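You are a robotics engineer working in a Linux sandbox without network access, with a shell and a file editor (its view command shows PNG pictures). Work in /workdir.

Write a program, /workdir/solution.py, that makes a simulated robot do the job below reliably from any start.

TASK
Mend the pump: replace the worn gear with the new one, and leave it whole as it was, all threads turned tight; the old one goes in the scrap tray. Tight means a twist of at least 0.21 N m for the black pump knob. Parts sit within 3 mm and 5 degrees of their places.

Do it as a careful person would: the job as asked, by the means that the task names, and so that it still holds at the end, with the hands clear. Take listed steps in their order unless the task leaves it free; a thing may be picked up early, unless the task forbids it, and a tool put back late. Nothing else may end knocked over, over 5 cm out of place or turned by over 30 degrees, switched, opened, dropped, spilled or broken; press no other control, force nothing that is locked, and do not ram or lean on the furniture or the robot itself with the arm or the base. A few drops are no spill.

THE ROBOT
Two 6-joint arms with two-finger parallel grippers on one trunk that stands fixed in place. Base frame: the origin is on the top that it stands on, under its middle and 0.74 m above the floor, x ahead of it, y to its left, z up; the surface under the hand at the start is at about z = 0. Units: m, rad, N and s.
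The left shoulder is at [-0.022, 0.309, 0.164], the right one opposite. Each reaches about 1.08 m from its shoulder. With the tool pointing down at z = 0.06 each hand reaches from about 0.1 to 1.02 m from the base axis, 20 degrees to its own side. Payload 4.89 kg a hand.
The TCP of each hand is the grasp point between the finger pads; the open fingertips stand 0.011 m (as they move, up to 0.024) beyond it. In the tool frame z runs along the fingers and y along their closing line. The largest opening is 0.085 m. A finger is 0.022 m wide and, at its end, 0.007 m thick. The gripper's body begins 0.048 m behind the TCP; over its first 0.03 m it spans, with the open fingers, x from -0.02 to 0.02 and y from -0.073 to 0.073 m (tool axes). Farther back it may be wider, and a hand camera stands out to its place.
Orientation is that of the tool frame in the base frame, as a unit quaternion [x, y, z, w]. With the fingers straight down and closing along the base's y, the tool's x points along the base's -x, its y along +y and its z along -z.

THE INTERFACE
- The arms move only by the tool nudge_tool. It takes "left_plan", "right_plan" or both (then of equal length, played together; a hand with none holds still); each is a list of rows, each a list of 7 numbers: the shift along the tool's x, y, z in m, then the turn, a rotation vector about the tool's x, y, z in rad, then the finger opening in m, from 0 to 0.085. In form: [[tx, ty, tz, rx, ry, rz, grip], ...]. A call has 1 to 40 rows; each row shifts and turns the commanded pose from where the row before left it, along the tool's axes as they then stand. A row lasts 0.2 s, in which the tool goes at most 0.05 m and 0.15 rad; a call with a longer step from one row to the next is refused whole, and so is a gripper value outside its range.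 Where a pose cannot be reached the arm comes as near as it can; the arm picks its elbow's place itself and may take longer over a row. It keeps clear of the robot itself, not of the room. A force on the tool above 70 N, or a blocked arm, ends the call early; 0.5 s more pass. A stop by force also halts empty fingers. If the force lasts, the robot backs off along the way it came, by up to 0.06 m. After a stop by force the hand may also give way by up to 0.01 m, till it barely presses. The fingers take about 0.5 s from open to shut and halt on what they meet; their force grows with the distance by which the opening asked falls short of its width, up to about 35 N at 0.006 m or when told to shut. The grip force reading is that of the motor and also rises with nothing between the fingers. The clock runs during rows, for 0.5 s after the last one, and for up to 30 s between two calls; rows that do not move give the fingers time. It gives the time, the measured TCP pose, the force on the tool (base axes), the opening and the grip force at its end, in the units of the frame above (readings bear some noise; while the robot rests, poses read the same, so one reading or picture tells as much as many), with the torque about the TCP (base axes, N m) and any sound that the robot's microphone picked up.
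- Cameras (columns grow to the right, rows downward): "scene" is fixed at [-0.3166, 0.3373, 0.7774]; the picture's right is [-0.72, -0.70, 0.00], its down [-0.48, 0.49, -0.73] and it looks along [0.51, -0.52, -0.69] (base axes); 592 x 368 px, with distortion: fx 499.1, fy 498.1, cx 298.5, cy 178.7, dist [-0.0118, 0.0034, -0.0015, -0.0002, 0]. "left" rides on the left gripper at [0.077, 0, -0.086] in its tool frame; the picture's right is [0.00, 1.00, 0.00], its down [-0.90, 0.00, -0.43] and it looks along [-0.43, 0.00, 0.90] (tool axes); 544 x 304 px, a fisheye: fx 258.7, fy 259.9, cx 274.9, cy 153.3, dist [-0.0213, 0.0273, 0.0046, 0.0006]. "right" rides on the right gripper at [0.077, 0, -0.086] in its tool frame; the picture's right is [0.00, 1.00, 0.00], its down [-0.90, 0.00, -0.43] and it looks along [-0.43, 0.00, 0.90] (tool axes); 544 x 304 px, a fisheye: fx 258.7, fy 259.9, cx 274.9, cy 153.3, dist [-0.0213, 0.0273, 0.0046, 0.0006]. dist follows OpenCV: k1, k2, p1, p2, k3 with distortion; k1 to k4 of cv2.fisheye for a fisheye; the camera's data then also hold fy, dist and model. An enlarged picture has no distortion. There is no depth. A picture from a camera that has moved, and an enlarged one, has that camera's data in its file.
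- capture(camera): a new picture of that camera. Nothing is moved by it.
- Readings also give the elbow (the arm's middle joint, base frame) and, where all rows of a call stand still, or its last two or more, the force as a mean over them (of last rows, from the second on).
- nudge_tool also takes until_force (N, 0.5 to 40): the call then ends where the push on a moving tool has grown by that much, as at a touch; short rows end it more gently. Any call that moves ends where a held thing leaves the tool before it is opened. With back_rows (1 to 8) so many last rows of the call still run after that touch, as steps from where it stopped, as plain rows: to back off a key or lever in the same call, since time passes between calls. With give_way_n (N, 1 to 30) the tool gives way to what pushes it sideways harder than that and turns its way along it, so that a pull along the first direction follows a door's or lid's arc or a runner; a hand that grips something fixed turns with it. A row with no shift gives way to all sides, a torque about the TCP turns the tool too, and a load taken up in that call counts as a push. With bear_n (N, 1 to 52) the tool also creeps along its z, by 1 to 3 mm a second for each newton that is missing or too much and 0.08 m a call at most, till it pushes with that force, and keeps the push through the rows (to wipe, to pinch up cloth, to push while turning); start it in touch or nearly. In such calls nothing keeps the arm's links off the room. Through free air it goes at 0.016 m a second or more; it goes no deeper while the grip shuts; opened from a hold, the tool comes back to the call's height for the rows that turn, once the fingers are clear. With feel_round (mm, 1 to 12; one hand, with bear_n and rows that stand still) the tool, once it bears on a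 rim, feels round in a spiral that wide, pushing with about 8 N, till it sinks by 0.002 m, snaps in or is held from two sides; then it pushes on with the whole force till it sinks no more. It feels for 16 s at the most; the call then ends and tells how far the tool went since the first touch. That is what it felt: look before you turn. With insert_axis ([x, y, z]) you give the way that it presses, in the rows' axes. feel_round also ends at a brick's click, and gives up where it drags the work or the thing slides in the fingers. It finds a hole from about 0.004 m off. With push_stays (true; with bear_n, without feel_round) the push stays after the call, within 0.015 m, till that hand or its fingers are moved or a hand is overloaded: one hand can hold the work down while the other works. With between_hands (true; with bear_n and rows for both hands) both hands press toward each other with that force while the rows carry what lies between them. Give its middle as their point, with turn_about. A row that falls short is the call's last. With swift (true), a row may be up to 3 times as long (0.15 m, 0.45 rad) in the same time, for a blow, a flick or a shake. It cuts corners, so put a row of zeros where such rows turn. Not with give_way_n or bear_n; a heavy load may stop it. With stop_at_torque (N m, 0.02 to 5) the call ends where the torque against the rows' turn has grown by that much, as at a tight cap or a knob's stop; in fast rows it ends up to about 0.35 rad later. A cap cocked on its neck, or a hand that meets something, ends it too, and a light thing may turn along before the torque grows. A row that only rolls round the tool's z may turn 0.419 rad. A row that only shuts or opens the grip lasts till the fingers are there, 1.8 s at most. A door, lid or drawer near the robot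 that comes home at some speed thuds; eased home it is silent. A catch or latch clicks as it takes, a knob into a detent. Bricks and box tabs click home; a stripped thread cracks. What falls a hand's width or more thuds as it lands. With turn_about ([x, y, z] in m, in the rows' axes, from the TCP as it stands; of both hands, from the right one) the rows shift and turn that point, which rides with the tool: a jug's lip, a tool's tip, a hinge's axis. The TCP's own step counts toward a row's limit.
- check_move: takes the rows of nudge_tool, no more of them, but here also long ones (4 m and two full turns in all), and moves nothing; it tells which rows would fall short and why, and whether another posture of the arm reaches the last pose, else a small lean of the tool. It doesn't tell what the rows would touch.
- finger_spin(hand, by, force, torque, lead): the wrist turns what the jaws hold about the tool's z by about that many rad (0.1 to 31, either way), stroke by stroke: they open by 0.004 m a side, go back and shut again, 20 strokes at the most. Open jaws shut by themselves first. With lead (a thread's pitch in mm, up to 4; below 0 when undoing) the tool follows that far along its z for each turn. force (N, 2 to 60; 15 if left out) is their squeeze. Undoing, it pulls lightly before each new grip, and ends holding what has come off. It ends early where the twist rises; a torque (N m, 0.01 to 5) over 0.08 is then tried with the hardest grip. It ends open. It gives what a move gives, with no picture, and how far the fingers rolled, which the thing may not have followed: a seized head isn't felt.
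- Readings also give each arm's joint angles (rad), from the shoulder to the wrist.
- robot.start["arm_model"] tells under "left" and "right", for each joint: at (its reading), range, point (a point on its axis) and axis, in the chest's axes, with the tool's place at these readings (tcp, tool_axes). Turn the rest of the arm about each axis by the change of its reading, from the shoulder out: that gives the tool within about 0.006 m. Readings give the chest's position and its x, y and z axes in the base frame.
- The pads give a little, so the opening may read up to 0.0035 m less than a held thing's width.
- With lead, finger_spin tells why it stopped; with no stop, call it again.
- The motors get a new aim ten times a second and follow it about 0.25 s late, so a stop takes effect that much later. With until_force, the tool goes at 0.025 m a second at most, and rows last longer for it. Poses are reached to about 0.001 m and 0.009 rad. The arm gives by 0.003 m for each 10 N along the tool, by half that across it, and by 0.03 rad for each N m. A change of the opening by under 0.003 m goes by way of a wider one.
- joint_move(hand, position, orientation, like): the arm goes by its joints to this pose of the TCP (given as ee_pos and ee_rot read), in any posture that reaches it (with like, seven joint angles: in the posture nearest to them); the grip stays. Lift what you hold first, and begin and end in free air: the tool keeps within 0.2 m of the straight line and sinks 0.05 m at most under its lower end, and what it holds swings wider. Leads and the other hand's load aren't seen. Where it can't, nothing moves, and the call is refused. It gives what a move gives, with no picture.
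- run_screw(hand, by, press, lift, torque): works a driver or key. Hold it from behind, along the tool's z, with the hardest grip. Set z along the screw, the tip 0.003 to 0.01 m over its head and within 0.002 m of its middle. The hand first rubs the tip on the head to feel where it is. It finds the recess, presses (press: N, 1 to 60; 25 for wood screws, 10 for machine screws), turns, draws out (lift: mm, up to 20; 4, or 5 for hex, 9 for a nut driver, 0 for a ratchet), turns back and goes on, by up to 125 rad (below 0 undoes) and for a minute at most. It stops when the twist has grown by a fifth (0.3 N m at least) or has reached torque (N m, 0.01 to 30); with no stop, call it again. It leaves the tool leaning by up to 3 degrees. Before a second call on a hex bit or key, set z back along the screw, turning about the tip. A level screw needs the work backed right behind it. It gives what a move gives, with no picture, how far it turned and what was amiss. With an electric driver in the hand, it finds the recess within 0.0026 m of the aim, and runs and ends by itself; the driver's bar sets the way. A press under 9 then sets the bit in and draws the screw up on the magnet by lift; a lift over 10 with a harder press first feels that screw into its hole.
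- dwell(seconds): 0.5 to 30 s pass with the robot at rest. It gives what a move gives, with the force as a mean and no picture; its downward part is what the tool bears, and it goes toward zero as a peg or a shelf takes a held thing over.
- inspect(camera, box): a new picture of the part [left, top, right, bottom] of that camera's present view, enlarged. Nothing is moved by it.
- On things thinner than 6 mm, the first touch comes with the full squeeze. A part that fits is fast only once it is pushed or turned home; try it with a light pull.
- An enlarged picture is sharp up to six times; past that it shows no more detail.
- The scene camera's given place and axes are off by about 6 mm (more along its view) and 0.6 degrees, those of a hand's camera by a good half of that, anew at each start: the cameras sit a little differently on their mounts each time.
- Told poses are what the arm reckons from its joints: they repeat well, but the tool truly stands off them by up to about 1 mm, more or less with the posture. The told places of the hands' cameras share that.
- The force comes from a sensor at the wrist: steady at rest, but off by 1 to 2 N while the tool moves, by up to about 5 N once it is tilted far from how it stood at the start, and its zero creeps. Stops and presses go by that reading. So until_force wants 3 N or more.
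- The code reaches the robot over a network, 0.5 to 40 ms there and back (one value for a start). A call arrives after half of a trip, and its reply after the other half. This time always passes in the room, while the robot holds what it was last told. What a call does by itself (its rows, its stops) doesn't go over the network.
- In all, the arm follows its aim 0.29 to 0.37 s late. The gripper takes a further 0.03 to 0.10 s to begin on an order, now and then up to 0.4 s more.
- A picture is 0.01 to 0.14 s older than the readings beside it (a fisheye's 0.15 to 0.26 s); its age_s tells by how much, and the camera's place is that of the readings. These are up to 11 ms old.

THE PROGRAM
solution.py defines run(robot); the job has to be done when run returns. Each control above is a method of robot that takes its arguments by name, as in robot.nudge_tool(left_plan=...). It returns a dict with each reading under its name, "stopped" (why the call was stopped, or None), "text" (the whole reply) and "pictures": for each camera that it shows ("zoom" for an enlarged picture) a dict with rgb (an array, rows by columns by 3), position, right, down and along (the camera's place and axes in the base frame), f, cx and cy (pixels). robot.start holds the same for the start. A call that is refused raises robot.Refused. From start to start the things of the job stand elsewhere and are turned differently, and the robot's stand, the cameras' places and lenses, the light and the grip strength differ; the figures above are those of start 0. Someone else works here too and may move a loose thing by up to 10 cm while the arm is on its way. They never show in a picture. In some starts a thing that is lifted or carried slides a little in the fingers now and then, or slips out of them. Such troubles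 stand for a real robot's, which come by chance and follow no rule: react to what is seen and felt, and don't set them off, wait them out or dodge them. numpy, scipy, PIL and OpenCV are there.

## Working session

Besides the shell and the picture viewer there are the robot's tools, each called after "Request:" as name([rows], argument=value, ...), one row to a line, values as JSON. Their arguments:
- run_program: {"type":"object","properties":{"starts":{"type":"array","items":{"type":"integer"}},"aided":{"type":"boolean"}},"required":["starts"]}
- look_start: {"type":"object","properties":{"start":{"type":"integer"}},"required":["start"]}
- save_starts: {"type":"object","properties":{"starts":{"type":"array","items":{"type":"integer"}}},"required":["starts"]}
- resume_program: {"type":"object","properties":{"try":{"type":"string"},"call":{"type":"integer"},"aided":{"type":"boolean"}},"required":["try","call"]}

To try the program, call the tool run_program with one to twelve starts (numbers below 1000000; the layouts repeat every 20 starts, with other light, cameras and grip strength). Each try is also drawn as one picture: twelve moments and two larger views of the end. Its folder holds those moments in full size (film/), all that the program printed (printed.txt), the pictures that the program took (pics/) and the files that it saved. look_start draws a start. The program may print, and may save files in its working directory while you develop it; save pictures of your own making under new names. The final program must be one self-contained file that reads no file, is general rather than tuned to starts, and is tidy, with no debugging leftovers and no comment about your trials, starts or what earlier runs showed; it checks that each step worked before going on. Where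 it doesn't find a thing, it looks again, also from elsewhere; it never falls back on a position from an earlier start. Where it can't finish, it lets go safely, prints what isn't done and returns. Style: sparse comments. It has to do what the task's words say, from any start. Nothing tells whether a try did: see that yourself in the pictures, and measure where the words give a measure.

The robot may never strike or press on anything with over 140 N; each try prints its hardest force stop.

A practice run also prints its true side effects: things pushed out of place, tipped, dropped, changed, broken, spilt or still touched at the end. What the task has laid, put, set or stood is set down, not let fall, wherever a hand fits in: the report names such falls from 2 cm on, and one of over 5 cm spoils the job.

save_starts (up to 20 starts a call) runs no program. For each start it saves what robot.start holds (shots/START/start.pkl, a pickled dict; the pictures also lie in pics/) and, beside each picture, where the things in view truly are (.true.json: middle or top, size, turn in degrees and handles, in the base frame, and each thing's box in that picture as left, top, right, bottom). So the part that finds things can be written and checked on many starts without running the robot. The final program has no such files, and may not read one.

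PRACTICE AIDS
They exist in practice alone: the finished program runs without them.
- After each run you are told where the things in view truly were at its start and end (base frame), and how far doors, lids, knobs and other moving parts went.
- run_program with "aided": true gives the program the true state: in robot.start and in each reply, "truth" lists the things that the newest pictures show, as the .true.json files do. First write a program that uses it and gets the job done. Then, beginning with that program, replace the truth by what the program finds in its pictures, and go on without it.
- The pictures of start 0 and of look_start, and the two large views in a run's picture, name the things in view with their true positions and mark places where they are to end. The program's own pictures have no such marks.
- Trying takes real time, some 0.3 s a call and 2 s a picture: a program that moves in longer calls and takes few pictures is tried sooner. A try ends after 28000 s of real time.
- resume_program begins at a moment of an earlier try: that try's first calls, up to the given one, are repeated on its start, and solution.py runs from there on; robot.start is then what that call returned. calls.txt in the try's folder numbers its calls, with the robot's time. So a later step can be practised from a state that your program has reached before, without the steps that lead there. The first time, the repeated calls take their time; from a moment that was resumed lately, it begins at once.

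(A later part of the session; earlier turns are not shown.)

Request:
run_program(starts=[0,3,13,16], aided=true)

```text
start 0: the program ran to its end; ended at 197 s after 110 calls; force stops 0; side effects: none; picture: runs/013_start0/film.png
truly, at the start (base frame, m): new gear middle [0.193, -0.345, 0.018], turned 46.0 degrees; white pump cover middle [0.23, -0.12, 0.058], turned -90.0 degrees; black pump knob middle [0.23, -0.069, 0.082], turned -90.0 degrees; black pump knob middle [0.23, -0.171, 0.082], turned -90.0 degrees; scrap tray top [0.23, 0.15, 0.004], turned -87.0 degrees; leaflet middle [0.416, -0.117, 0.133], turned -90.0 degrees; scrap tray middle [0.23, 0.15, 0.014], turned -87.0 degrees
truly, at the end (base frame, m): new gear middle [0.193, -0.345, 0.018], turned 46.0 degrees; white pump cover middle [0.23, -0.12, 0.058], turned -90.0 degrees; black pump knob middle [0.23, -0.069, 0.082], turned -90.0 degrees; black pump knob middle [0.086, -0.129, 0.016], turned 105.0 degrees; scrap tray top [0.23, 0.15, 0.004], turned -87.0 degrees; leaflet middle [0.416, -0.117, 0.133], turned -90.0 degrees; scrap tray middle [0.23, 0.15, 0.014], turned -87.0 degrees
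SLIP knob #65 [240.  -81.4 106.9] y31.6 t0.3
Stopped: the right arm has no clear way
Not done: take off the second knob; take off the cover; find the worn gear; put the worn gear in the tray; fit the new gear; fit the cover; fit and tighten the first knob; fit and tighten the second knob; check the result
calls 110 robot s 197 real s 309

start 3: the program ran to its end; ended at 679 s after 425 calls; force stops 0; side effects: none; picture: runs/013_start3/film.png
truly, at the start (base frame, m): new gear middle [0.109, -0.188, 0.018], turned 152.0 degrees; white pump cover middle [0.23, -0.07, 0.058], turned -90.0 degrees; black pump knob middle [0.23, -0.019, 0.082], turned -90.0 degrees; black pump knob middle [0.23, -0.121, 0.082], turned -90.0 degrees; scrap tray top [0.23, 0.2, 0.004], turned -87.0 degrees; leaflet middle [0.481, -0.047, 0.133], turned -72.0 degrees; scrap tray middle [0.23, 0.2, 0.014], turned -87.0 degrees; grease carton middle [0.56, 0.36, 0.02], turned -82.0 degrees
truly, at the end (base frame, m): steel drive gear middle [0.23, -0.054, 0.048], turned -90.0 degrees; new gear middle [0.23, -0.086, 0.048], turned 144.0 degrees; white pump cover middle [0.373, -0.176, 0.012], turned -90.0 degrees; black pump knob middle [0.232, 0.039, 0.012], turned 2.0 degrees; black pump knob middle [0.21, -0.19, 0.012], turned 146.0 degrees; worn gear middle [0.234, 0.202, 0.022], turned -77.0 degrees; scrap tray top [0.23, 0.2, 0.004], turned -87.0 degrees; leaflet middle [0.482, -0.046, 0.133], turned -72.0 degrees
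SLIP knob #66 [ 228.8 -125.    98.1] y-169.2 t0.1
SLIP knob #139 [237.8   7.6  84. ] y96.5 t0.2
SLIP cover #168 [ 352.2 -179.6   22.5] y90.1 t0.2
SLIP worn gear #195 [230.3 -86.1  52.9] y71.9 t0.1
Stopped: the cover could not be picked up
Not done: fit the cover; fit and tighten the first knob; fit and tighten the second knob; check the result
calls 425 robot s 679 real s 1071

start 13: the program ran to its end; ended at 718 s after 523 calls; force stops 0; side effects: none; picture: runs/013_start13/film.png
truly, at the start (base frame, m): new gear middle [0.186, 0.133, 0.018], turned 172.0 degrees; white pump cover middle [0.28, 0.08, 0.058], turned -90.0 degrees; black pump knob middle [0.28, 0.131, 0.082], turned -90.0 degrees; black pump knob middle [0.28, 0.029, 0.082], turned -90.0 degrees; scrap tray top [0.28, 0.35, 0.004], turned -87.0 degrees; grease carton middle [0.61, 0.51, 0.02], turned -82.0 degrees; leaflet middle [0.564, 0.191, 0.133], turned -83.0 degrees
truly, at the end (base frame, m): steel drive gear middle [0.28, 0.096, 0.048], turned -90.0 degrees; new gear middle [0.139, 0.173, 0.018], turned -164.0 degrees; white pump cover middle [0.401, 0.089, 0.012], turned -90.0 degrees; black pump knob middle [0.173, 0.299, 0.012], turned -94.0 degrees; black pump knob middle [0.279, -0.035, 0.012], turned 4.0 degrees; worn gear middle [0.289, 0.349, 0.022], turned -117.0 degrees; scrap tray top [0.28, 0.351, 0.004], turned -87.0 degrees; scrap tray middle [0.28, 0.351, 0.014], turned -87.0 degrees; leaflet middle [0.564, 0.191, 0.133], turned -83.0 degrees
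SLIP knob #65 [280.1   2.3  91.8] y94.1 t0.0
SLIP knob #122 [295.7 166.6  77.7] y-136.5 t0.2
SLIP cover #153 [270.8  80.7 100.7] y90.4 t5.9
SLIP worn gear #206 [283.4 180.8  61.8] y107.8 t0.3
SLIP new gear #253 [220.5 107.9  51.9] y99.7 t0.4
Stopped: the new gear was not found
Not done: fit the new gear; fit the cover; fit and tighten the first knob; fit and tighten the second knob; check the result
calls 523 robot s 718 real s 1124

start 16: the program ran to its end; ended at 651 s after 343 calls; force stops 0; side effects: none; picture: runs/013_start16/film.png
truly, at the start (base frame, m): new gear middle [0.105, -0.262, 0.018], turned -103.0 degrees; white pump cover middle [0.13, -0.07, 0.058], turned -90.0 degrees; black pump knob middle [0.13, -0.019, 0.082], turned -90.0 degrees; black pump knob middle [0.13, -0.121, 0.082], turned -90.0 degrees; scrap tray top [0.13, 0.2, 0.004], turned -87.0 degrees; leaflet middle [0.427, -0.139, 0.133], turned -80.0 degrees
truly, at the end (base frame, m): 
SLIP knob #64 [ 129.5 -121.7   94.5] y-140.5 t0.1
SLIP knob #137 [231.6 -65.9  23.1] y-61.7 t0.0
SLIP cover #166 [179.2   0.1  84.5] y89.7 t0.3
SLIP worn gear #220 [189.1 -94.4  57.9] y107.7 t0.3
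Stopped: the worn gear could not be picked up
Not done: put the worn gear in the tray; fit the new gear; fit the cover; fit and tighten the first knob; fit and tighten the second knob; check the result
calls 343 robot s 651 real s 1026
```

```bash
cd /workdir && cat > lg.sh <<'E'
#!/bin/bash
# lg.sh run from [to] : compact log
grep -v "^    truth" runs/$1/log.txt | awk -v a=${2:-0} -v b=${3:-99999} '/^#/{n=substr($1,2)+0} n>=a && n<=b' | sed 's/stopped in row \([0-9]*\) ([a-z]* hand): TOUCH.*/TOUCH\1/; s/can<route<reach //; s/hand would fall short: //; s/  */ /g; s/\[ /[/g' | cut -c1-${W:-185} | awk '/^ no/{n++; if(n<=1)print; next}{if(n>1)print " (" n " refusals)"; n=0; print}' | grep -v "regrip_knob\|on_thread\|unscrew<remove_knob<<\|screw_down<fit"
E
chmod +x lg.sh; ./lg.sh 013_start0 60; echo ======; ./lg.sh 013_start3 255 330
```

```text
#60 t120 r play<unscrew<remove_knob | [229.8 -171.1 105.9] y-162.3 t0.2 u3.45 gap31.2 f[0.3 0.1 -0.5] tw-0.01 
#62 t123 r play<feel<lift | [229.5 -171.2 126.2] y-162.3 t0.2 u3.45 gap31.2 f[0.2 0.6 -0.6] tw0.00 
 DROP take off the first knob 22 51
#64 t130 r play<go<reach | [240.1 -81.1 135. ] y31.6 t0.3 u0.55 gap0.0 f[0.4 0.3 -0.3] tw0.01 
#65 t132 r play<go<lose_load | [240.1 -81.4 135.9] y31.6 t0.3 u0.55 gap0.0 f[0.3 0.3 -0.4] tw0.02 
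#66 t133 r play<go<after_slip | [239.7 -81.7 185.4] y31.6 t0.3 u0.55 gap0.0 f[0.3 -0.1 -0.2] tw-0.01 
#68 t136 r play<go<reach | [329.5 -240.2 420.1] y0.1 t16.0 u0.00 gap85.2 f[0.4 -0.5 0.1] tw-0.04 
#71 t139 r play<go<reach | [330. -30.3 420.3] y0.0 t25.7 u0.00 gap85.2 f[0.8 -0.1 0.8] tw-0.06 
 spots likely_spots<locate<after_slip #72 knob [(array([8., -700., 48.]), 0.44), (array([80., 340., 12.]), 0.39), (array([276., -700., 48.]), 0.38), (array([200., -700., 48.]), 0.37), (
#74 t144 r play<go<reach | [285.3 -32.4 210.9] y-109.8 t0.1 u-1.92 gap85.2 f[0.6 0.3 -0.4] tw0.01 
#77 t148 r play<go<reach | [160.9 -68. 209.3] y-38.2 t0.2 u-0.67 gap85.2 f[0.2 0.5 -0.1] tw0.00 
#80 t151 r play<go<reach | [155.7 -196.4 209.1] y33.4 t0.0 u0.58 gap85.2 f[0.3 -0. -0.2] tw0.00 
#83 t154 r play<go<reach | [276.8 -242.2 210.1] y105.0 t0.1 u1.83 gap85.2 f[0.2 0.2 -0.3] tw0.02 
 fit_freely fit_freely<locate<after_slip #84 knob n4 spot [248. -136. 60.] -> 0.87 [245.6 -133.8 93.6] y125.1 t178.9 axis [-0.01 -0.02 -1. ] mid [245.51 -134.11 78.31]
 true: [([0.23, -0.069, 0.082], -90.0, 0), ([0.246, -0.134, 0.082], 72.0, 180)]
#86 t174 r play<go<reach | [250.8 -154.4 156.9] y105.1 t34.1 u1.83 gap52.4 f[1.7 0.1 -1. ] tw0.12 
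#87 t175 r play<go<grasp | [247.3 -141.6 139.4] y105.2 t34.6 u1.84 gap52.4 f[1.8 0.3 -0.6] tw0.14 
#88 t177 r play<feel<grasp | [247.5 -141.9 99.3] y104.9 t34.5 u1.83 gap52.4 f[1.7 0.1 -1.3] tw0.12 
#89 t179 r play<go<grasp | [247.5 -141.9 99.2] y104.9 t34.5 u1.83 gap52.4 f[1.3 0.3 -1.1] tw0.08 
#90 t180 r play<set_grip<grasp | [247.5 -141.9 99.2] y104.9 t34.5 u1.83 gap31.6 f[1.2 0.3 -0.8] tw0.08 
#91 t181 r play<feel<lift | [247.3 -141.6 110.9] y104.9 t34.5 u1.83 gap31.6 f[1.5 0.7 -1.6] tw0.09 
 no right row 9, 10 (row 9: the arm would meet the robot's body; short by 0.004 m and 0.017
 (10 refusals)
#103 t189 r play<go<reach | [69.1 -134.7 38. ] y-164.9 t55.7 u3.40 gap31.6 f[1.4 1.9 0.3] tw-0.20 
#104 t191 r play<feel<set_down | [69.5 -134.4 23.7] y-164.9 t55.8 u3.40 gap31.6 f[1.2 3. 1.1] tw-0.23 TOUCH5
#105 t192 r play<set_grip<release | [69.5 -134.4 23.7] y-164.9 t55.8 u3.40 gap46.4 f[1.4 2.6 0.3] tw-0.26 
#106 t193 r play<go<release | [69.2 -134.3 73.7] y-164.9 t55.8 u3.40 gap46.4 f[1.4 2.1 0.3] tw-0.26 
 no right row 2, 3, 4, 5, 6, 7, 8, 9, 10 (row 2: the arm would meet the robot's body; short
 (2 refusals)
#109 t196 r play<go<withdraw | [69.7 -135. 300.3] y-165.1 t55.7 u3.40 gap44.4 f[1.3 2. 0.3] tw-0.24 
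#110 t197 l play<go<withdraw | [329.8 299.7 599.8] y-0.0 t0.2 u0.00 gap85.2 f[-0. -0.1 0.7] tw0.00 elb [-0.059, 0.407] [-0.059, 0.414]
======
#289 t466 r play<go<reach | [107.2 -186.7 103.8] y113.6 t17.2 u1.98 gap32.9 f[-0. -1. 0.3] tw-0.01 
 match look<pick<fetch #290 new gear 0.92 [109.7 -187.2 0. ] y9.0 t0.0
 refine look<pick<fetch #290 new gear 0.95 [109.8 -187.5 -0. ] y7.8 t0.0
#291 t467 r play<go<grasp | [109.7 -187.8 83.5] y114.0 t17.5 u1.99 gap32.9 f[0. -0.5 0.6] tw0.01 
#292 t469 r play<feel<grasp | [109.7 -187.5 42.6] y114.0 t17.5 u1.99 gap32.4 f[0. 0. 0.5] tw0.01 
#293 t471 r play<go<grasp | [109.7 -187.5 42.7] y114.1 t17.3 u1.99 gap32.4 f[0. -0.2 0.5] tw0.01 
#294 t472 r play<set_grip<grasp | [109.7 -187.4 42.8] y114.1 t17.3 u1.99 gap12.0 f[0. -0.2 0.7] tw0.01 
 DROP fit the new gear 3 3
#295 t474 r play<feel<lift | [110.4 -188.2 54.8] y114.1 t17.1 u1.99 gap11.5 f[0.4 -0.2 -0. ] tw-0.03 
#297 t477 r play<go<reach | [130.5 -161.1 56.5] y114.1 t17.1 u1.99 gap11.5 f[0.2 0.1 0.2] tw0.00 
#298 t478 r play<feel<set_down | [130.3 -161.1 54.8] y114.1 t17.2 u1.99 gap12.0 f[-0.1 0.1 1.1] tw0.01 TOUCH3
#299 t479 r play<set_grip<release | [130.3 -161.1 54.8] y114.1 t17.2 u1.99 gap26.9 f[-0.3 -0.3 0.6] tw0.02 
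#300 t480 r play<go<release | [130.7 -161.1 104.5] y114.1 t17.2 u1.99 gap26.9 f[0.1 -0.5 0.4] tw-0.02 
#302 t482 r play<go<reach | [129.9 -160.5 104.5] y114.2 t0.3 u1.99 gap32.9 f[-0.3 -0.1 0.4] tw-0.04 
 match look<pick<fetch #303 new gear 0.91 [130.8 -161.1 0. ] y6.0 t0.0
 refine look<pick<fetch #303 new gear 0.98 [130.8 -161.1 0. ] y6.5 t0.0
#304 t484 r play<go<grasp | [130.7 -161.1 81.8] y114.2 t0.2 u1.99 gap32.9 f[-0.1 -0.4 0.3] tw-0.02 
#305 t486 r play<feel<grasp | [131.2 -161.2 42.3] y113.7 t0.2 u1.98 gap32.9 f[-0.1 0.2 0.3] tw-0.02 
#306 t487 r play<go<grasp | [131.1 -161.2 42.3] y113.7 t0.2 u1.98 gap32.9 f[-0. 0.1 0.5] tw-0.02 
#307 t488 r play<set_grip<grasp | [131.1 -161.1 42.5] y113.7 t0.2 u1.98 gap12.0 f[-0.1 -0.1 1.1] tw-0.02 
#308 t490 r play<feel<lift | [131.3 -160.7 54. ] y113.7 t0.2 u1.98 gap12.0 f[-0.2 -0.5 0.1] tw-0.03 
#310 t494 r play<go<reach | [230.3 -86.8 102.3] y107.0 t0.1 u1.87 gap12.0 f[0. 0.1 -0. ] tw-0.05 
 refine look_at_load<seat<fit #311 new gear 0.89 [0.3 -0.2 -42.3] y-71.3 t0.2
 refine look_at_load<seat<fit #311 new gear 0.89 [0.3 -0.2 -42.3] y-71.3 t0.2
 refine look_at_load<seat<fit #311 new gear 0.08 [0.3 -0.2 -52.4] y-71.1 t0.2
#312 t495 r play<go<seat | [230.4 -86.6 92.5] y107.0 t0.1 u1.87 gap12.0 f[-0.2 0. 0.4] tw-0.02 
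#313 t497 r play<feel<seat | [230.6 -86.6 72.4] y107.0 t0.1 u1.87 gap12.0 f[-0.5 -0.3 1.2] tw0.00 TOUCH6
#314 t499 r play<set_grip<release | [230.6 -86.6 72.4] y107.0 t0.1 u1.87 gap26.5 f[-0.5 -0.2 0.7] tw-0.02 
#315 t500 r play<go<release | [230.1 -86.6 122.7] y107.0 t0.1 u1.87 gap26.9 f[-0.4 -0.6 0.2] tw-0.05 
#317 t503 r play<go<reach | [230.3 -16.2 124.8] y89.8 t0.4 u1.57 gap26.5 f[-0.2 -0. 0.4] tw-0.03 
 match look<gear_in_chamber<fit_gear #318 new gear 0.84 [230.3 -86.5 30. ] y0.0 t0.0
 refine look<gear_in_chamber<fit_gear #318 new gear 0.84 [230.5 -86.4 30. ] y-0.5 t0.0
#320 t508 r play<go<reach | [330.3 -240. 420. ] y0.1 t15.9 u0.00 gap85.1 f[-0.5 -0.8 0. ] tw-0.08 
#323 t510 r play<go<reach | [329.2 -30.1 419.5] y0.1 t25.8 u0.00 gap85.1 f[-0.5 -1. 0.4] tw-0.18 
 spots likely_spots<locate<pick #324 cover [(array([372., -172., 12.]), 0.37), (array([624., 452., 12.]), 0.29), (array([596., 156., 12.]), 0.18)]
#326 t515 r play<go<reach | [305. -84.5 162.1] y-52.5 t0.2 u-0.92 gap85.1 f[0.2 0.1 0.5] tw-0.02 
#329 t518 r play<go<reach | [267.9 -207.4 161.7] y18.6 t0.1 u0.33 gap85.1 f[-0.1 -0.2 0.2] tw-0.02 
```

```bash
cd /workdir && grep "^    no" runs/013_start0/log.txt | tail -2 | cut -c1-200; echo =====3; ./lg.sh 013_start3 150 200 | grep -v "^#.*grasp\|release"; echo ...; ./lg.sh 013_start3 330 | grep -v "^#.*reach" | head -40
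```

```text
    no can<route<reach right hand would fall short: row 2, 3, 4, 5, 6, 7, 8, 9, 10 (row 2: the arm would meet the robot's body; short
    no can<route<reach right hand would fall short: row 2 (row 2: the arm would meet the robot's body; short by 0.016 m and 0.192 rad
=====3
#151 t312 r play<go<reach | [127.4 70.6 162.5] y-18.2 t0.2 u-0.32 gap85.1 f[-0.3 -0.2 0.1] tw-0.01 
#154 t316 r play<go<reach | [165.9 -52. 161.8] y53.2 t0.3 u0.93 gap85.1 f[-0.3 -0.4 0.1] tw-0.02 
#157 t319 r play<go<reach | [295.7 -54.1 162.4] y125.2 t0.3 u2.19 gap85.1 f[-0.2 -0.4 0.2] tw-0.02 
 fit_freely fit_freely<locate<after_slip #158 knob n4 spot [232. 36. 12.] -> 0.93 [232.8 38.4 23.3] y66.7 t179.8 axis [-0. -0. -1.] mid [232.72 38.42 8. ]
 true: [([0.232, 0.039, 0.012], 2.0, 180), ([0.21, -0.19, 0.012], 146.0, 0)]
#160 t336 r play<go<reach | [230.6 -70.1 133.2] y89.8 t0.1 u1.57 gap70.4 f[-0. -0.1 0.5] tw-0.01 
#165 t345 r play<feel<lift | [230. -69.8 121.7] y89.8 t0.1 u1.57 gap55.9 f[-0.4 -0.2 -2. ] tw-0.02 
 DROP take off the cover 16 19
#167 t352 r play<go<reach | [352. -179.4 47.8] y90.0 t0.4 u1.57 gap0.0 f[-2.6 -0.9 22.3] tw-0.03 
#168 t353 r play<go<lose_load | [352.2 -179.4 47.9] y90.0 t0.1 u1.57 gap0.0 f[-1.7 0. 4.4] tw-0.02 
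#169 t354 r play<go<after_slip | [352.5 -179.4 54.4] y90.0 t0.2 u1.57 gap0.0 f[-0.2 -0.5 0.1] tw0.00 stopped in row 2 (right hand): the held thing left the tool; the commanded pose is n
#171 t359 r play<go<reach | [331. -240. 419.1] y-0.2 t16.3 u-0.00 gap84.9 f[-0.7 -1.2 0.2] tw-0.08 
#174 t361 r play<go<reach | [330. -30.6 419.5] y0.2 t26.0 u0.00 gap84.9 f[-0.5 -1.1 0.5] tw-0.16 
 spots likely_spots<locate<after_slip #175 cover [(array([372., -172., 12.]), 0.37), (array([588., 148., 12.]), 0.17)]
#177 t366 r play<go<reach | [304.9 -84.7 161.7] y-52.8 t0.1 u-0.92 gap84.9 f[0. -0.2 0.7] tw-0.01 
#180 t369 r play<go<reach | [268. -207.9 161.6] y18.9 t0.2 u0.33 gap84.9 f[-0. -0.4 0.2] tw-0.02 
#183 t372 r play<go<reach | [372.8 -282.5 161.4] y90.6 t0.1 u1.58 gap84.9 f[-0.4 -0.4 0.4] tw-0.02 
 fit_freely fit_freely<locate<after_slip #184 cover n3 spot [372. -172. 12.] -> 0.92 [373.7 -176.4 0.2] y90.0 t0.4 axis [-0.01 -0. 1. ] mid [373.58 -176.41 12.25]
 true: [([0.373, -0.176, 0.012], -90.0, 0)]
#186 t383 r play<go<reach | [230.2 -16.5 124.1] y90.0 t0.3 u1.57 gap84.9 f[-0.3 -0.3 0.3] tw-0.03 
 match look<gear_in_chamber<find_worn_gear #187 worn gear 0.91 [230.3 -86.5 30. ] y0.0 t0.0
 refine look<gear_in_chamber<find_worn_gear #187 worn gear 0.91 [230.2 -86.4 30. ] y-0.1 t0.0
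#189 t385 r play<go<reach | [229.8 -86. 133.5] y90.0 t0.3 u1.57 gap32.9 f[-0.2 -0.8 0.3] tw-0.02 
 DROP put the worn gear in the tray 3 6
#194 t394 r play<feel<lift | [230.4 -86.5 94.6] y90.0 t0.1 u1.57 gap0.0 f[-0.2 -0.8 0.1] tw-0.03 
#195 t396 r play<go<lose_load | [230.4 -86.5 94.6] y90.0 t0.1 u1.57 gap0.0 f[-0.1 -0.7 -0.1] tw-0.04 
#196 t397 r play<go<after_slip | [230.2 -86.7 144.4] y90.0 t0.1 u1.57 gap0.0 f[-0.4 -0.5 0.3] tw-0.02 
#198 t401 r play<go<reach | [330.4 -239.6 419.8] y0.0 t16.0 u-0.00 gap85.1 f[-0.8 -0.8 0.1] tw-0.08 
...
 fit_freely fit_freely<locate<pick #333 cover n3 spot [372. -172. 12.] -> 0.91 [373.6 -176.3 0.1] y89.8 t0.1 axis [0. 0. 1.] mid [373.58 -176.34 12.11]
 true: [([0.373, -0.176, 0.012], -90.0, 0)]
 spots likely_spots<locate<pick #339 cover [(array([372., -176., 12.]), 0.37), (array([596., 152., 12.]), 0.18)]
 fit_freely fit_freely<locate<pick #348 cover n3 spot [372. -176. 12.] -> 0.91 [373.6 -176.3 0. ] y-90.0 t0.4 axis [-0.01 0. 1. ] mid [373.57 -176.33 12.01]
 true: [([0.373, -0.176, 0.012], -90.0, 0)]
 spots likely_spots<locate<pick #354 cover [(array([372., -172., 12.]), 0.37), (array([592., 152., 12.]), 0.19)]
 fit_freely fit_freely<locate<pick #363 cover n3 spot [372. -172. 12.] -> 0.91 [373.4 -176.3 0.4] y89.9 t0.2 axis [-0. 0. 1.] mid [373.41 -176.25 12.38]
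 true: [([0.373, -0.176, 0.012], -90.0, 0)]
 spots likely_spots<locate<pick #369 cover [(array([372., -172., 12.]), 0.37), (array([600., 156., 12.]), 0.19)]
 fit_freely fit_freely<locate<pick #378 cover n3 spot [372. -172. 12.] -> 0.90 [373.8 -176. -0.2] y-89.7 t1.0 axis [-0.02 0. 1. ] mid [373.57 -176. 11.81]
 true: [([0.373, -0.176, 0.012], -90.0, 0)]
 spots likely_spots<locate<pick #384 cover [(array([372., -172., 12.]), 0.37), (array([600., 156., 12.]), 0.19)]
 fit_freely fit_freely<locate<pick #393 cover n3 spot [372. -172. 12.] -> 0.91 [373.6 -176.3 0.3] y-90.0 t0.4 axis [-0.01 0. 1. ] mid [373.49 -176.29 12.33]
 true: [([0.373, -0.176, 0.012], -90.0, 0)]
 spots likely_spots<locate<pick #399 cover [(array([372., -176., 12.]), 0.37), (array([600., 156., 12.]), 0.19)]
 fit_freely fit_freely<locate<pick #408 cover n3 spot [372. -176. 12.] -> 0.92 [373.6 -176.3 -0. ] y-90.1 t0.2 axis [0. 0. 1.] mid [373.6 -176.28 12. ]
 true: [([0.373, -0.176, 0.012], -90.0, 0)]
 spots likely_spots<locate<pick #414 cover [(array([372., -172., 12.]), 0.37), (array([596., 152., 12.]), 0.19)]
 fit_freely fit_freely<locate<pick #423 cover n3 spot [372. -172. 12.] -> 0.81 [373.5 -176.5 23.9] y-107.0 t179.2 axis [0.01 -0. -1. ] mid [373.64 -176.55 11.85]
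 true: [([0.373, -0.176, 0.012], -90.0, 0)]
#424 t678 r play<go<withdraw | [373. -282. 299.5] y90.6 t0.0 u1.58 gap85.1 f[-0.7 -0.3 0.4] tw-0.02 
#425 t679 l play<go<withdraw | [330.3 299.9 600.1] y0.1 t0.3 u0.00 gap85.1 f[-0.5 -0. 0.3] tw-0.01 elb [-0.059, 0.407] [-0.059, 0.414]
```

```bash
cd /workdir && echo =====13; ./lg.sh 013_start13 240 | grep -v "^#.*reach\|make_way" | head -70; echo =====16;  ./lg.sh 013_start16 215 | grep -v "^#.*reach\|make_way" | head -50
```

```text
=====13
#240 t467 r play<set_grip<release | [288.9 349.1 46.1] y-157.9 t0.0 u3.53 gap26.5 f[0.4 0.1 0.8] tw-0.01 
#241 t468 r play<go<release | [288.6 348.9 95.8] y-157.9 t0.0 u3.53 gap26.5 f[0.4 0.1 0.4] tw-0.04 
 match look<pick<fetch #245 new gear 0.91 [186.3 132.6 0. ] y27.0 t0.0
 refine look<pick<fetch #245 new gear 0.99 [186.4 132.8 -0. ] y28.3 t0.0
#246 t473 r play<go<grasp | [186.4 132.5 82.3] y-157.9 t0.0 u3.53 gap32.4 f[0.4 -0.3 0.4] tw0.00 
#247 t475 r play<feel<grasp | [186.7 132.8 41.4] y-157.9 t0.0 u3.53 gap32.4 f[0.5 -0.2 0.7] tw-0.03 
#248 t476 r play<go<grasp | [186.7 132.8 41.5] y-157.9 t0.0 u3.53 gap32.4 f[0.3 -0.3 0.7] tw-0.04 
#249 t477 r play<set_grip<grasp | [186.6 132.8 41.5] y-157.4 t0.0 u3.54 gap12.0 f[0.2 -0.1 0.8] tw-0.02 
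#250 t479 r play<feel<lift | [186.6 132.9 53.5] y-157.4 t0.0 u3.54 gap12.0 f[0.4 0.2 -0.4] tw0.00 
 DROP fit the new gear 7 23
#253 t484 r play<go<lose_load | [220.9 107.7 93.4] y166.0 t0.4 u2.90 gap0.0 f[0. 0.2 0.1] tw0.00 
#254 t485 r play<go<after_slip | [220.8 107.5 142.9] y166.0 t0.4 u2.90 gap0.0 f[0.1 -0.1 0.2] tw0.00 
 spots likely_spots<locate<after_slip #261 new gear [(array([152., 112., 12.]), 0.65), (array([44., 352., 36.]), 0.44), (array([8., 652., 48.]), 0.28), (array([52., -524., 96.]), 0.19)]
 no right row 4, 5 (row 4: the arm would meet the other arm; short by 0.033 m and 0.122 rad
 (4 refusals)
 fit_freely fit_freely<locate<after_slip #274 new gear n3 spot [152. 112. 12.] -> 0.91 [163.5 112.1 24. ] y-40.2 t124.3 axis [-0.83 -0.01 -0.56] mid [157.29 112.07 19.75]
 true: [([0.148, 0.112, 0.014], 58.0, 124)]
 no right row 2, 3, 4, 5 (row 2: the arm would meet the robot's body; short by 0.052 m and 
 (8 refusals)
#286 t538 l play<go<grasp | [150.2 112.1 72.6] y0.2 t34.3 u0.00 gap59.1 f[-0.4 1.1 -0.4] tw-0.06 elb [0.048, 0.437] [0.054, 0.439]
#287 t540 l play<feel<grasp | [149.9 111.6 32.8] y0.2 t34.4 u0.00 gap59.1 f[0.1 0.9 -0.5] tw-0.05 elb [0.07, 0.362] [0.077, 0.363]
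#288 t541 l play<go<grasp | [149.9 111.7 32.8] y0.2 t34.4 u0.00 gap59.1 f[-0. 0.5 -0.3] tw-0.02 elb [0.07, 0.362] [0.077, 0.363]
#289 t542 l play<set_grip<grasp | [150. 111.6 32.9] y0.7 t34.4 u0.01 gap38.0 f[-0. 0.6 -0.1] tw-0.02 elb [0.07, 0.362] [0.077, 0.364]
#290 t543 l play<feel<lift | [150. 112.2 45.2] y0.7 t34.4 u0.01 gap38.0 f[-0.4 0.8 -1.2] tw-0.04 elb [0.063, 0.387] [0.069, 0.388]
#293 t550 l play<feel<set_down | [149.1 178.3 22.8] y45.6 t58.4 u0.80 gap38.0 f[0.1 1.1 4.2] tw0.13 TOUCH5
#294 t551 l play<set_grip<release | [149. 178.3 22.7] y45.6 t58.4 u0.80 gap53.6 f[-0. 1.4 3. ] tw0.05 elb [0.059, 0.413] [0.058, 0.42]
 no right row 3, 4 (row 3: the arm would meet the other arm; short by 0.056 m and 0.0 rad; 
 (2 refusals)
 no right row 2, 3 (row 2: the arm would meet the other arm; short by 0.026 m and 0.244 rad
 (2 refusals)
 fit_freely fit_freely<locate<fetch #319 new gear n4 spot [139.92 169.92 16.55] -> 0.74 [139.6 172.7 -0.3] y160.1 t0.5 axis [-0.01 0.01 1. ] mid [139.59 172.76 7.22]
 true: [([0.139, 0.173, 0.018], -164.0, 0)]
 no right row 3, 4, 5 (row 3: the arm would meet the other arm; short by 0.032 m and 0.0 ra
 (2 refusals)
 no right row 3, 4, 5 (row 3: the arm would meet the other arm; short by 0.03 m and 0.122 r
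 (2 refusals)
 no right row 3, 4, 5 (row 3: the arm would meet the other arm; short by 0.013 m and 0.052 
 (2 refusals)
 no right row 3, 4, 5 (row 3: the arm would meet the other arm; short by 0.026 m and 0.209 
 (2 refusals)
 no right row 3, 4, 5 (row 3: the arm would meet the other arm; short by 0.042 m and 0.349 
 (2 refusals)
 no right row 3, 4, 5 (row 3: the arm would meet the other arm; short by 0.036 m and 0.436 
 (2 refusals)
 no right row 3, 4, 5 (row 3: the arm would meet the other arm; short by 0.059 m and 0.716 
 (2 refusals)
 no right row 3, 4, 5 (row 3: the arm would meet the other arm; short by 0.051 m and 0.838 
 (2 refusals)
 no right row 2, 3, 4, 5 (row 2: the arm would meet the other arm; short by 0.004 m and 0.0
 (2 refusals)
 no right row 2, 3, 4, 5 (row 2: the arm would meet the other arm; short by 0.009 m and 0.1
 (2 refusals)
 no right row 3, 4, 5 (row 3: the arm would meet the other arm; short by 0.036 m and 0.0 ra
 (2 refusals)
 no right row 2, 3, 4, 5 (row 2: the arm would meet the other arm; short by 0.007 m and 0.1
 (2 refusals)
 no right row 3, 4, 5 (row 3: the arm would meet the other arm; short by 0.033 m and 0.122 
 (2 refusals)
 no right row 3, 4, 5 (row 3: the arm would meet the other arm; short by 0.014 m and 0.052 
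 (2 refusals)
 no right row 3, 4, 5 (row 3: the arm would meet the other arm; short by 0.029 m and 0.209 
 (2 refusals)
 no right row 3, 4, 5 (row 3: the arm would meet the other arm; short by 0.045 m and 0.332 
 (2 refusals)
 no right row 3, 4, 5 (row 3: the arm would meet the other arm; short by 0.041 m and 0.454 
 (2 refusals)
 no right row 3, 4, 5 (row 3: the arm would meet the other arm; short by 0.064 m and 0.698 
 (2 refusals)
 no right row 4, 5, 6 (row 4: the arm would meet the other arm; short by 0.058 m and 0.838 
 (2 refusals)
=====16
#220 t402 r play<go<lose_load | [189.1 -94.5 100.3] y89.7 t0.3 u1.57 gap0.0 f[0.4 0.2 0.1] tw0.00 
#221 t403 r play<go<after_slip | [188.7 -95. 150.7] y89.7 t0.3 u1.57 gap0.0 f[0.5 -0.2 0. ] tw-0.01 
 spots likely_spots<locate<after_slip #227 worn gear [(array([324., -172., 12.]), 0.61), (array([460., 284., 12.]), 0.3)]
 fit_freely fit_freely<locate<after_slip #236 worn gear n3 spot [324. -172. 12.] -> 0.86 [319.6 -179. 20.2] y111.8 t90.5 axis [0.43 0.9 -0.01] mid [322.81 -172.2 20.09]
 true: []
 spots likely_spots<locate<pick #242 worn gear [(array([324., -172., 12.]), 0.6), (array([460., 284., 12.]), 0.3), (array([84., 260., 24.]), 0.15)]
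 fit_freely fit_freely<locate<pick #251 worn gear n3 spot [324. -172. 12.] -> 0.89 [319.5 -178.7 20.1] y111.4 t90.6 axis [0.44 0.9 -0.01] mid [322.82 -171.93 19.97]
 true: []
 spots likely_spots<locate<pick #257 worn gear [(array([324., -172., 12.]), 0.6), (array([460., 284., 12.]), 0.3)]
 fit_freely fit_freely<locate<pick #266 worn gear n3 spot [324. -172. 12.] -> 0.90 [319.6 -178.7 20.2] y111.4 t90.6 axis [0.44 0.9 -0.01] mid [322.9 -172. 20.16]
 true: []
 spots likely_spots<locate<pick #272 worn gear [(array([324., -172., 24.]), 0.6), (array([460., 284., 12.]), 0.3), (array([148., 280., 12.]), 0.15)]
 fit_freely fit_freely<locate<pick #281 worn gear n3 spot [324. -172. 24.] -> 0.82 [319.2 -178.8 20.2] y38.4 t90.5 axis [0.44 0.9 -0.01] mid [322.57 -172.06 20.1 ]
 true: []
 spots likely_spots<locate<pick #287 worn gear [(array([324., -172., 12.]), 0.6), (array([432., 340., 96.]), 0.43), (array([460., 284., 12.]), 0.3), (array([120., 268., 24.]), 0.15)]
 fit_freely fit_freely<locate<pick #296 worn gear n3 spot [324. -172. 12.] -> 0.89 [319.5 -178.6 20.3] y147.4 t91.0 axis [0.44 0.9 -0.02] mid [322.79 -171.83 20.2 ]
 true: []
 spots likely_spots<locate<pick #302 worn gear [(array([324., -172., 12.]), 0.6), (array([460., 284., 12.]), 0.3), (array([84., 272., 12.]), 0.15)]
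 fit_freely fit_freely<locate<pick #311 worn gear n3 spot [324. -172. 12.] -> 0.88 [319.6 -178.8 20.1] y146.9 t90.7 axis [0.44 0.9 -0.01] mid [322.89 -172.1 20.03]
 true: []
 spots likely_spots<locate<pick #317 worn gear [(array([324., -172., 12.]), 0.61), (array([460., 284., 12.]), 0.3), (array([144., 268., 24.]), 0.15)]
 fit_freely fit_freely<locate<pick #326 worn gear n3 spot [324. -172. 12.] -> 0.87 [319.8 -178.6 20. ] y112.4 t90.1 axis [0.42 0.91 -0. ] mid [322.97 -171.84 19.96]
 true: []
 spots likely_spots<locate<pick #332 worn gear [(array([324., -172., 12.]), 0.6), (array([432., 340., 96.]), 0.43), (array([460., 284., 12.]), 0.3), (array([148., 280., 12.]), 0.16), (a
 fit_freely fit_freely<locate<pick #341 worn gear n3 spot [324. -172. 12.] -> 0.90 [319.6 -178.7 20.2] y75.9 t90.3 axis [0.43 0.9 -0.01] mid [322.85 -171.89 20.14]
 true: []
#342 t650 r play<go<withdraw | [329.8 -282.4 299.9] y93.3 t0.2 u1.63 gap85.2 f[-0.6 0.2 0.5] tw-0.01 
#343 t651 l play<go<withdraw | [329.6 299.1 599.7] y-0.1 t0.1 u-0.00 gap85.2 f[0.1 0.2 -0.6] tw0.00 elb [-0.061, 0.407] [-0.061, 0.415]
```

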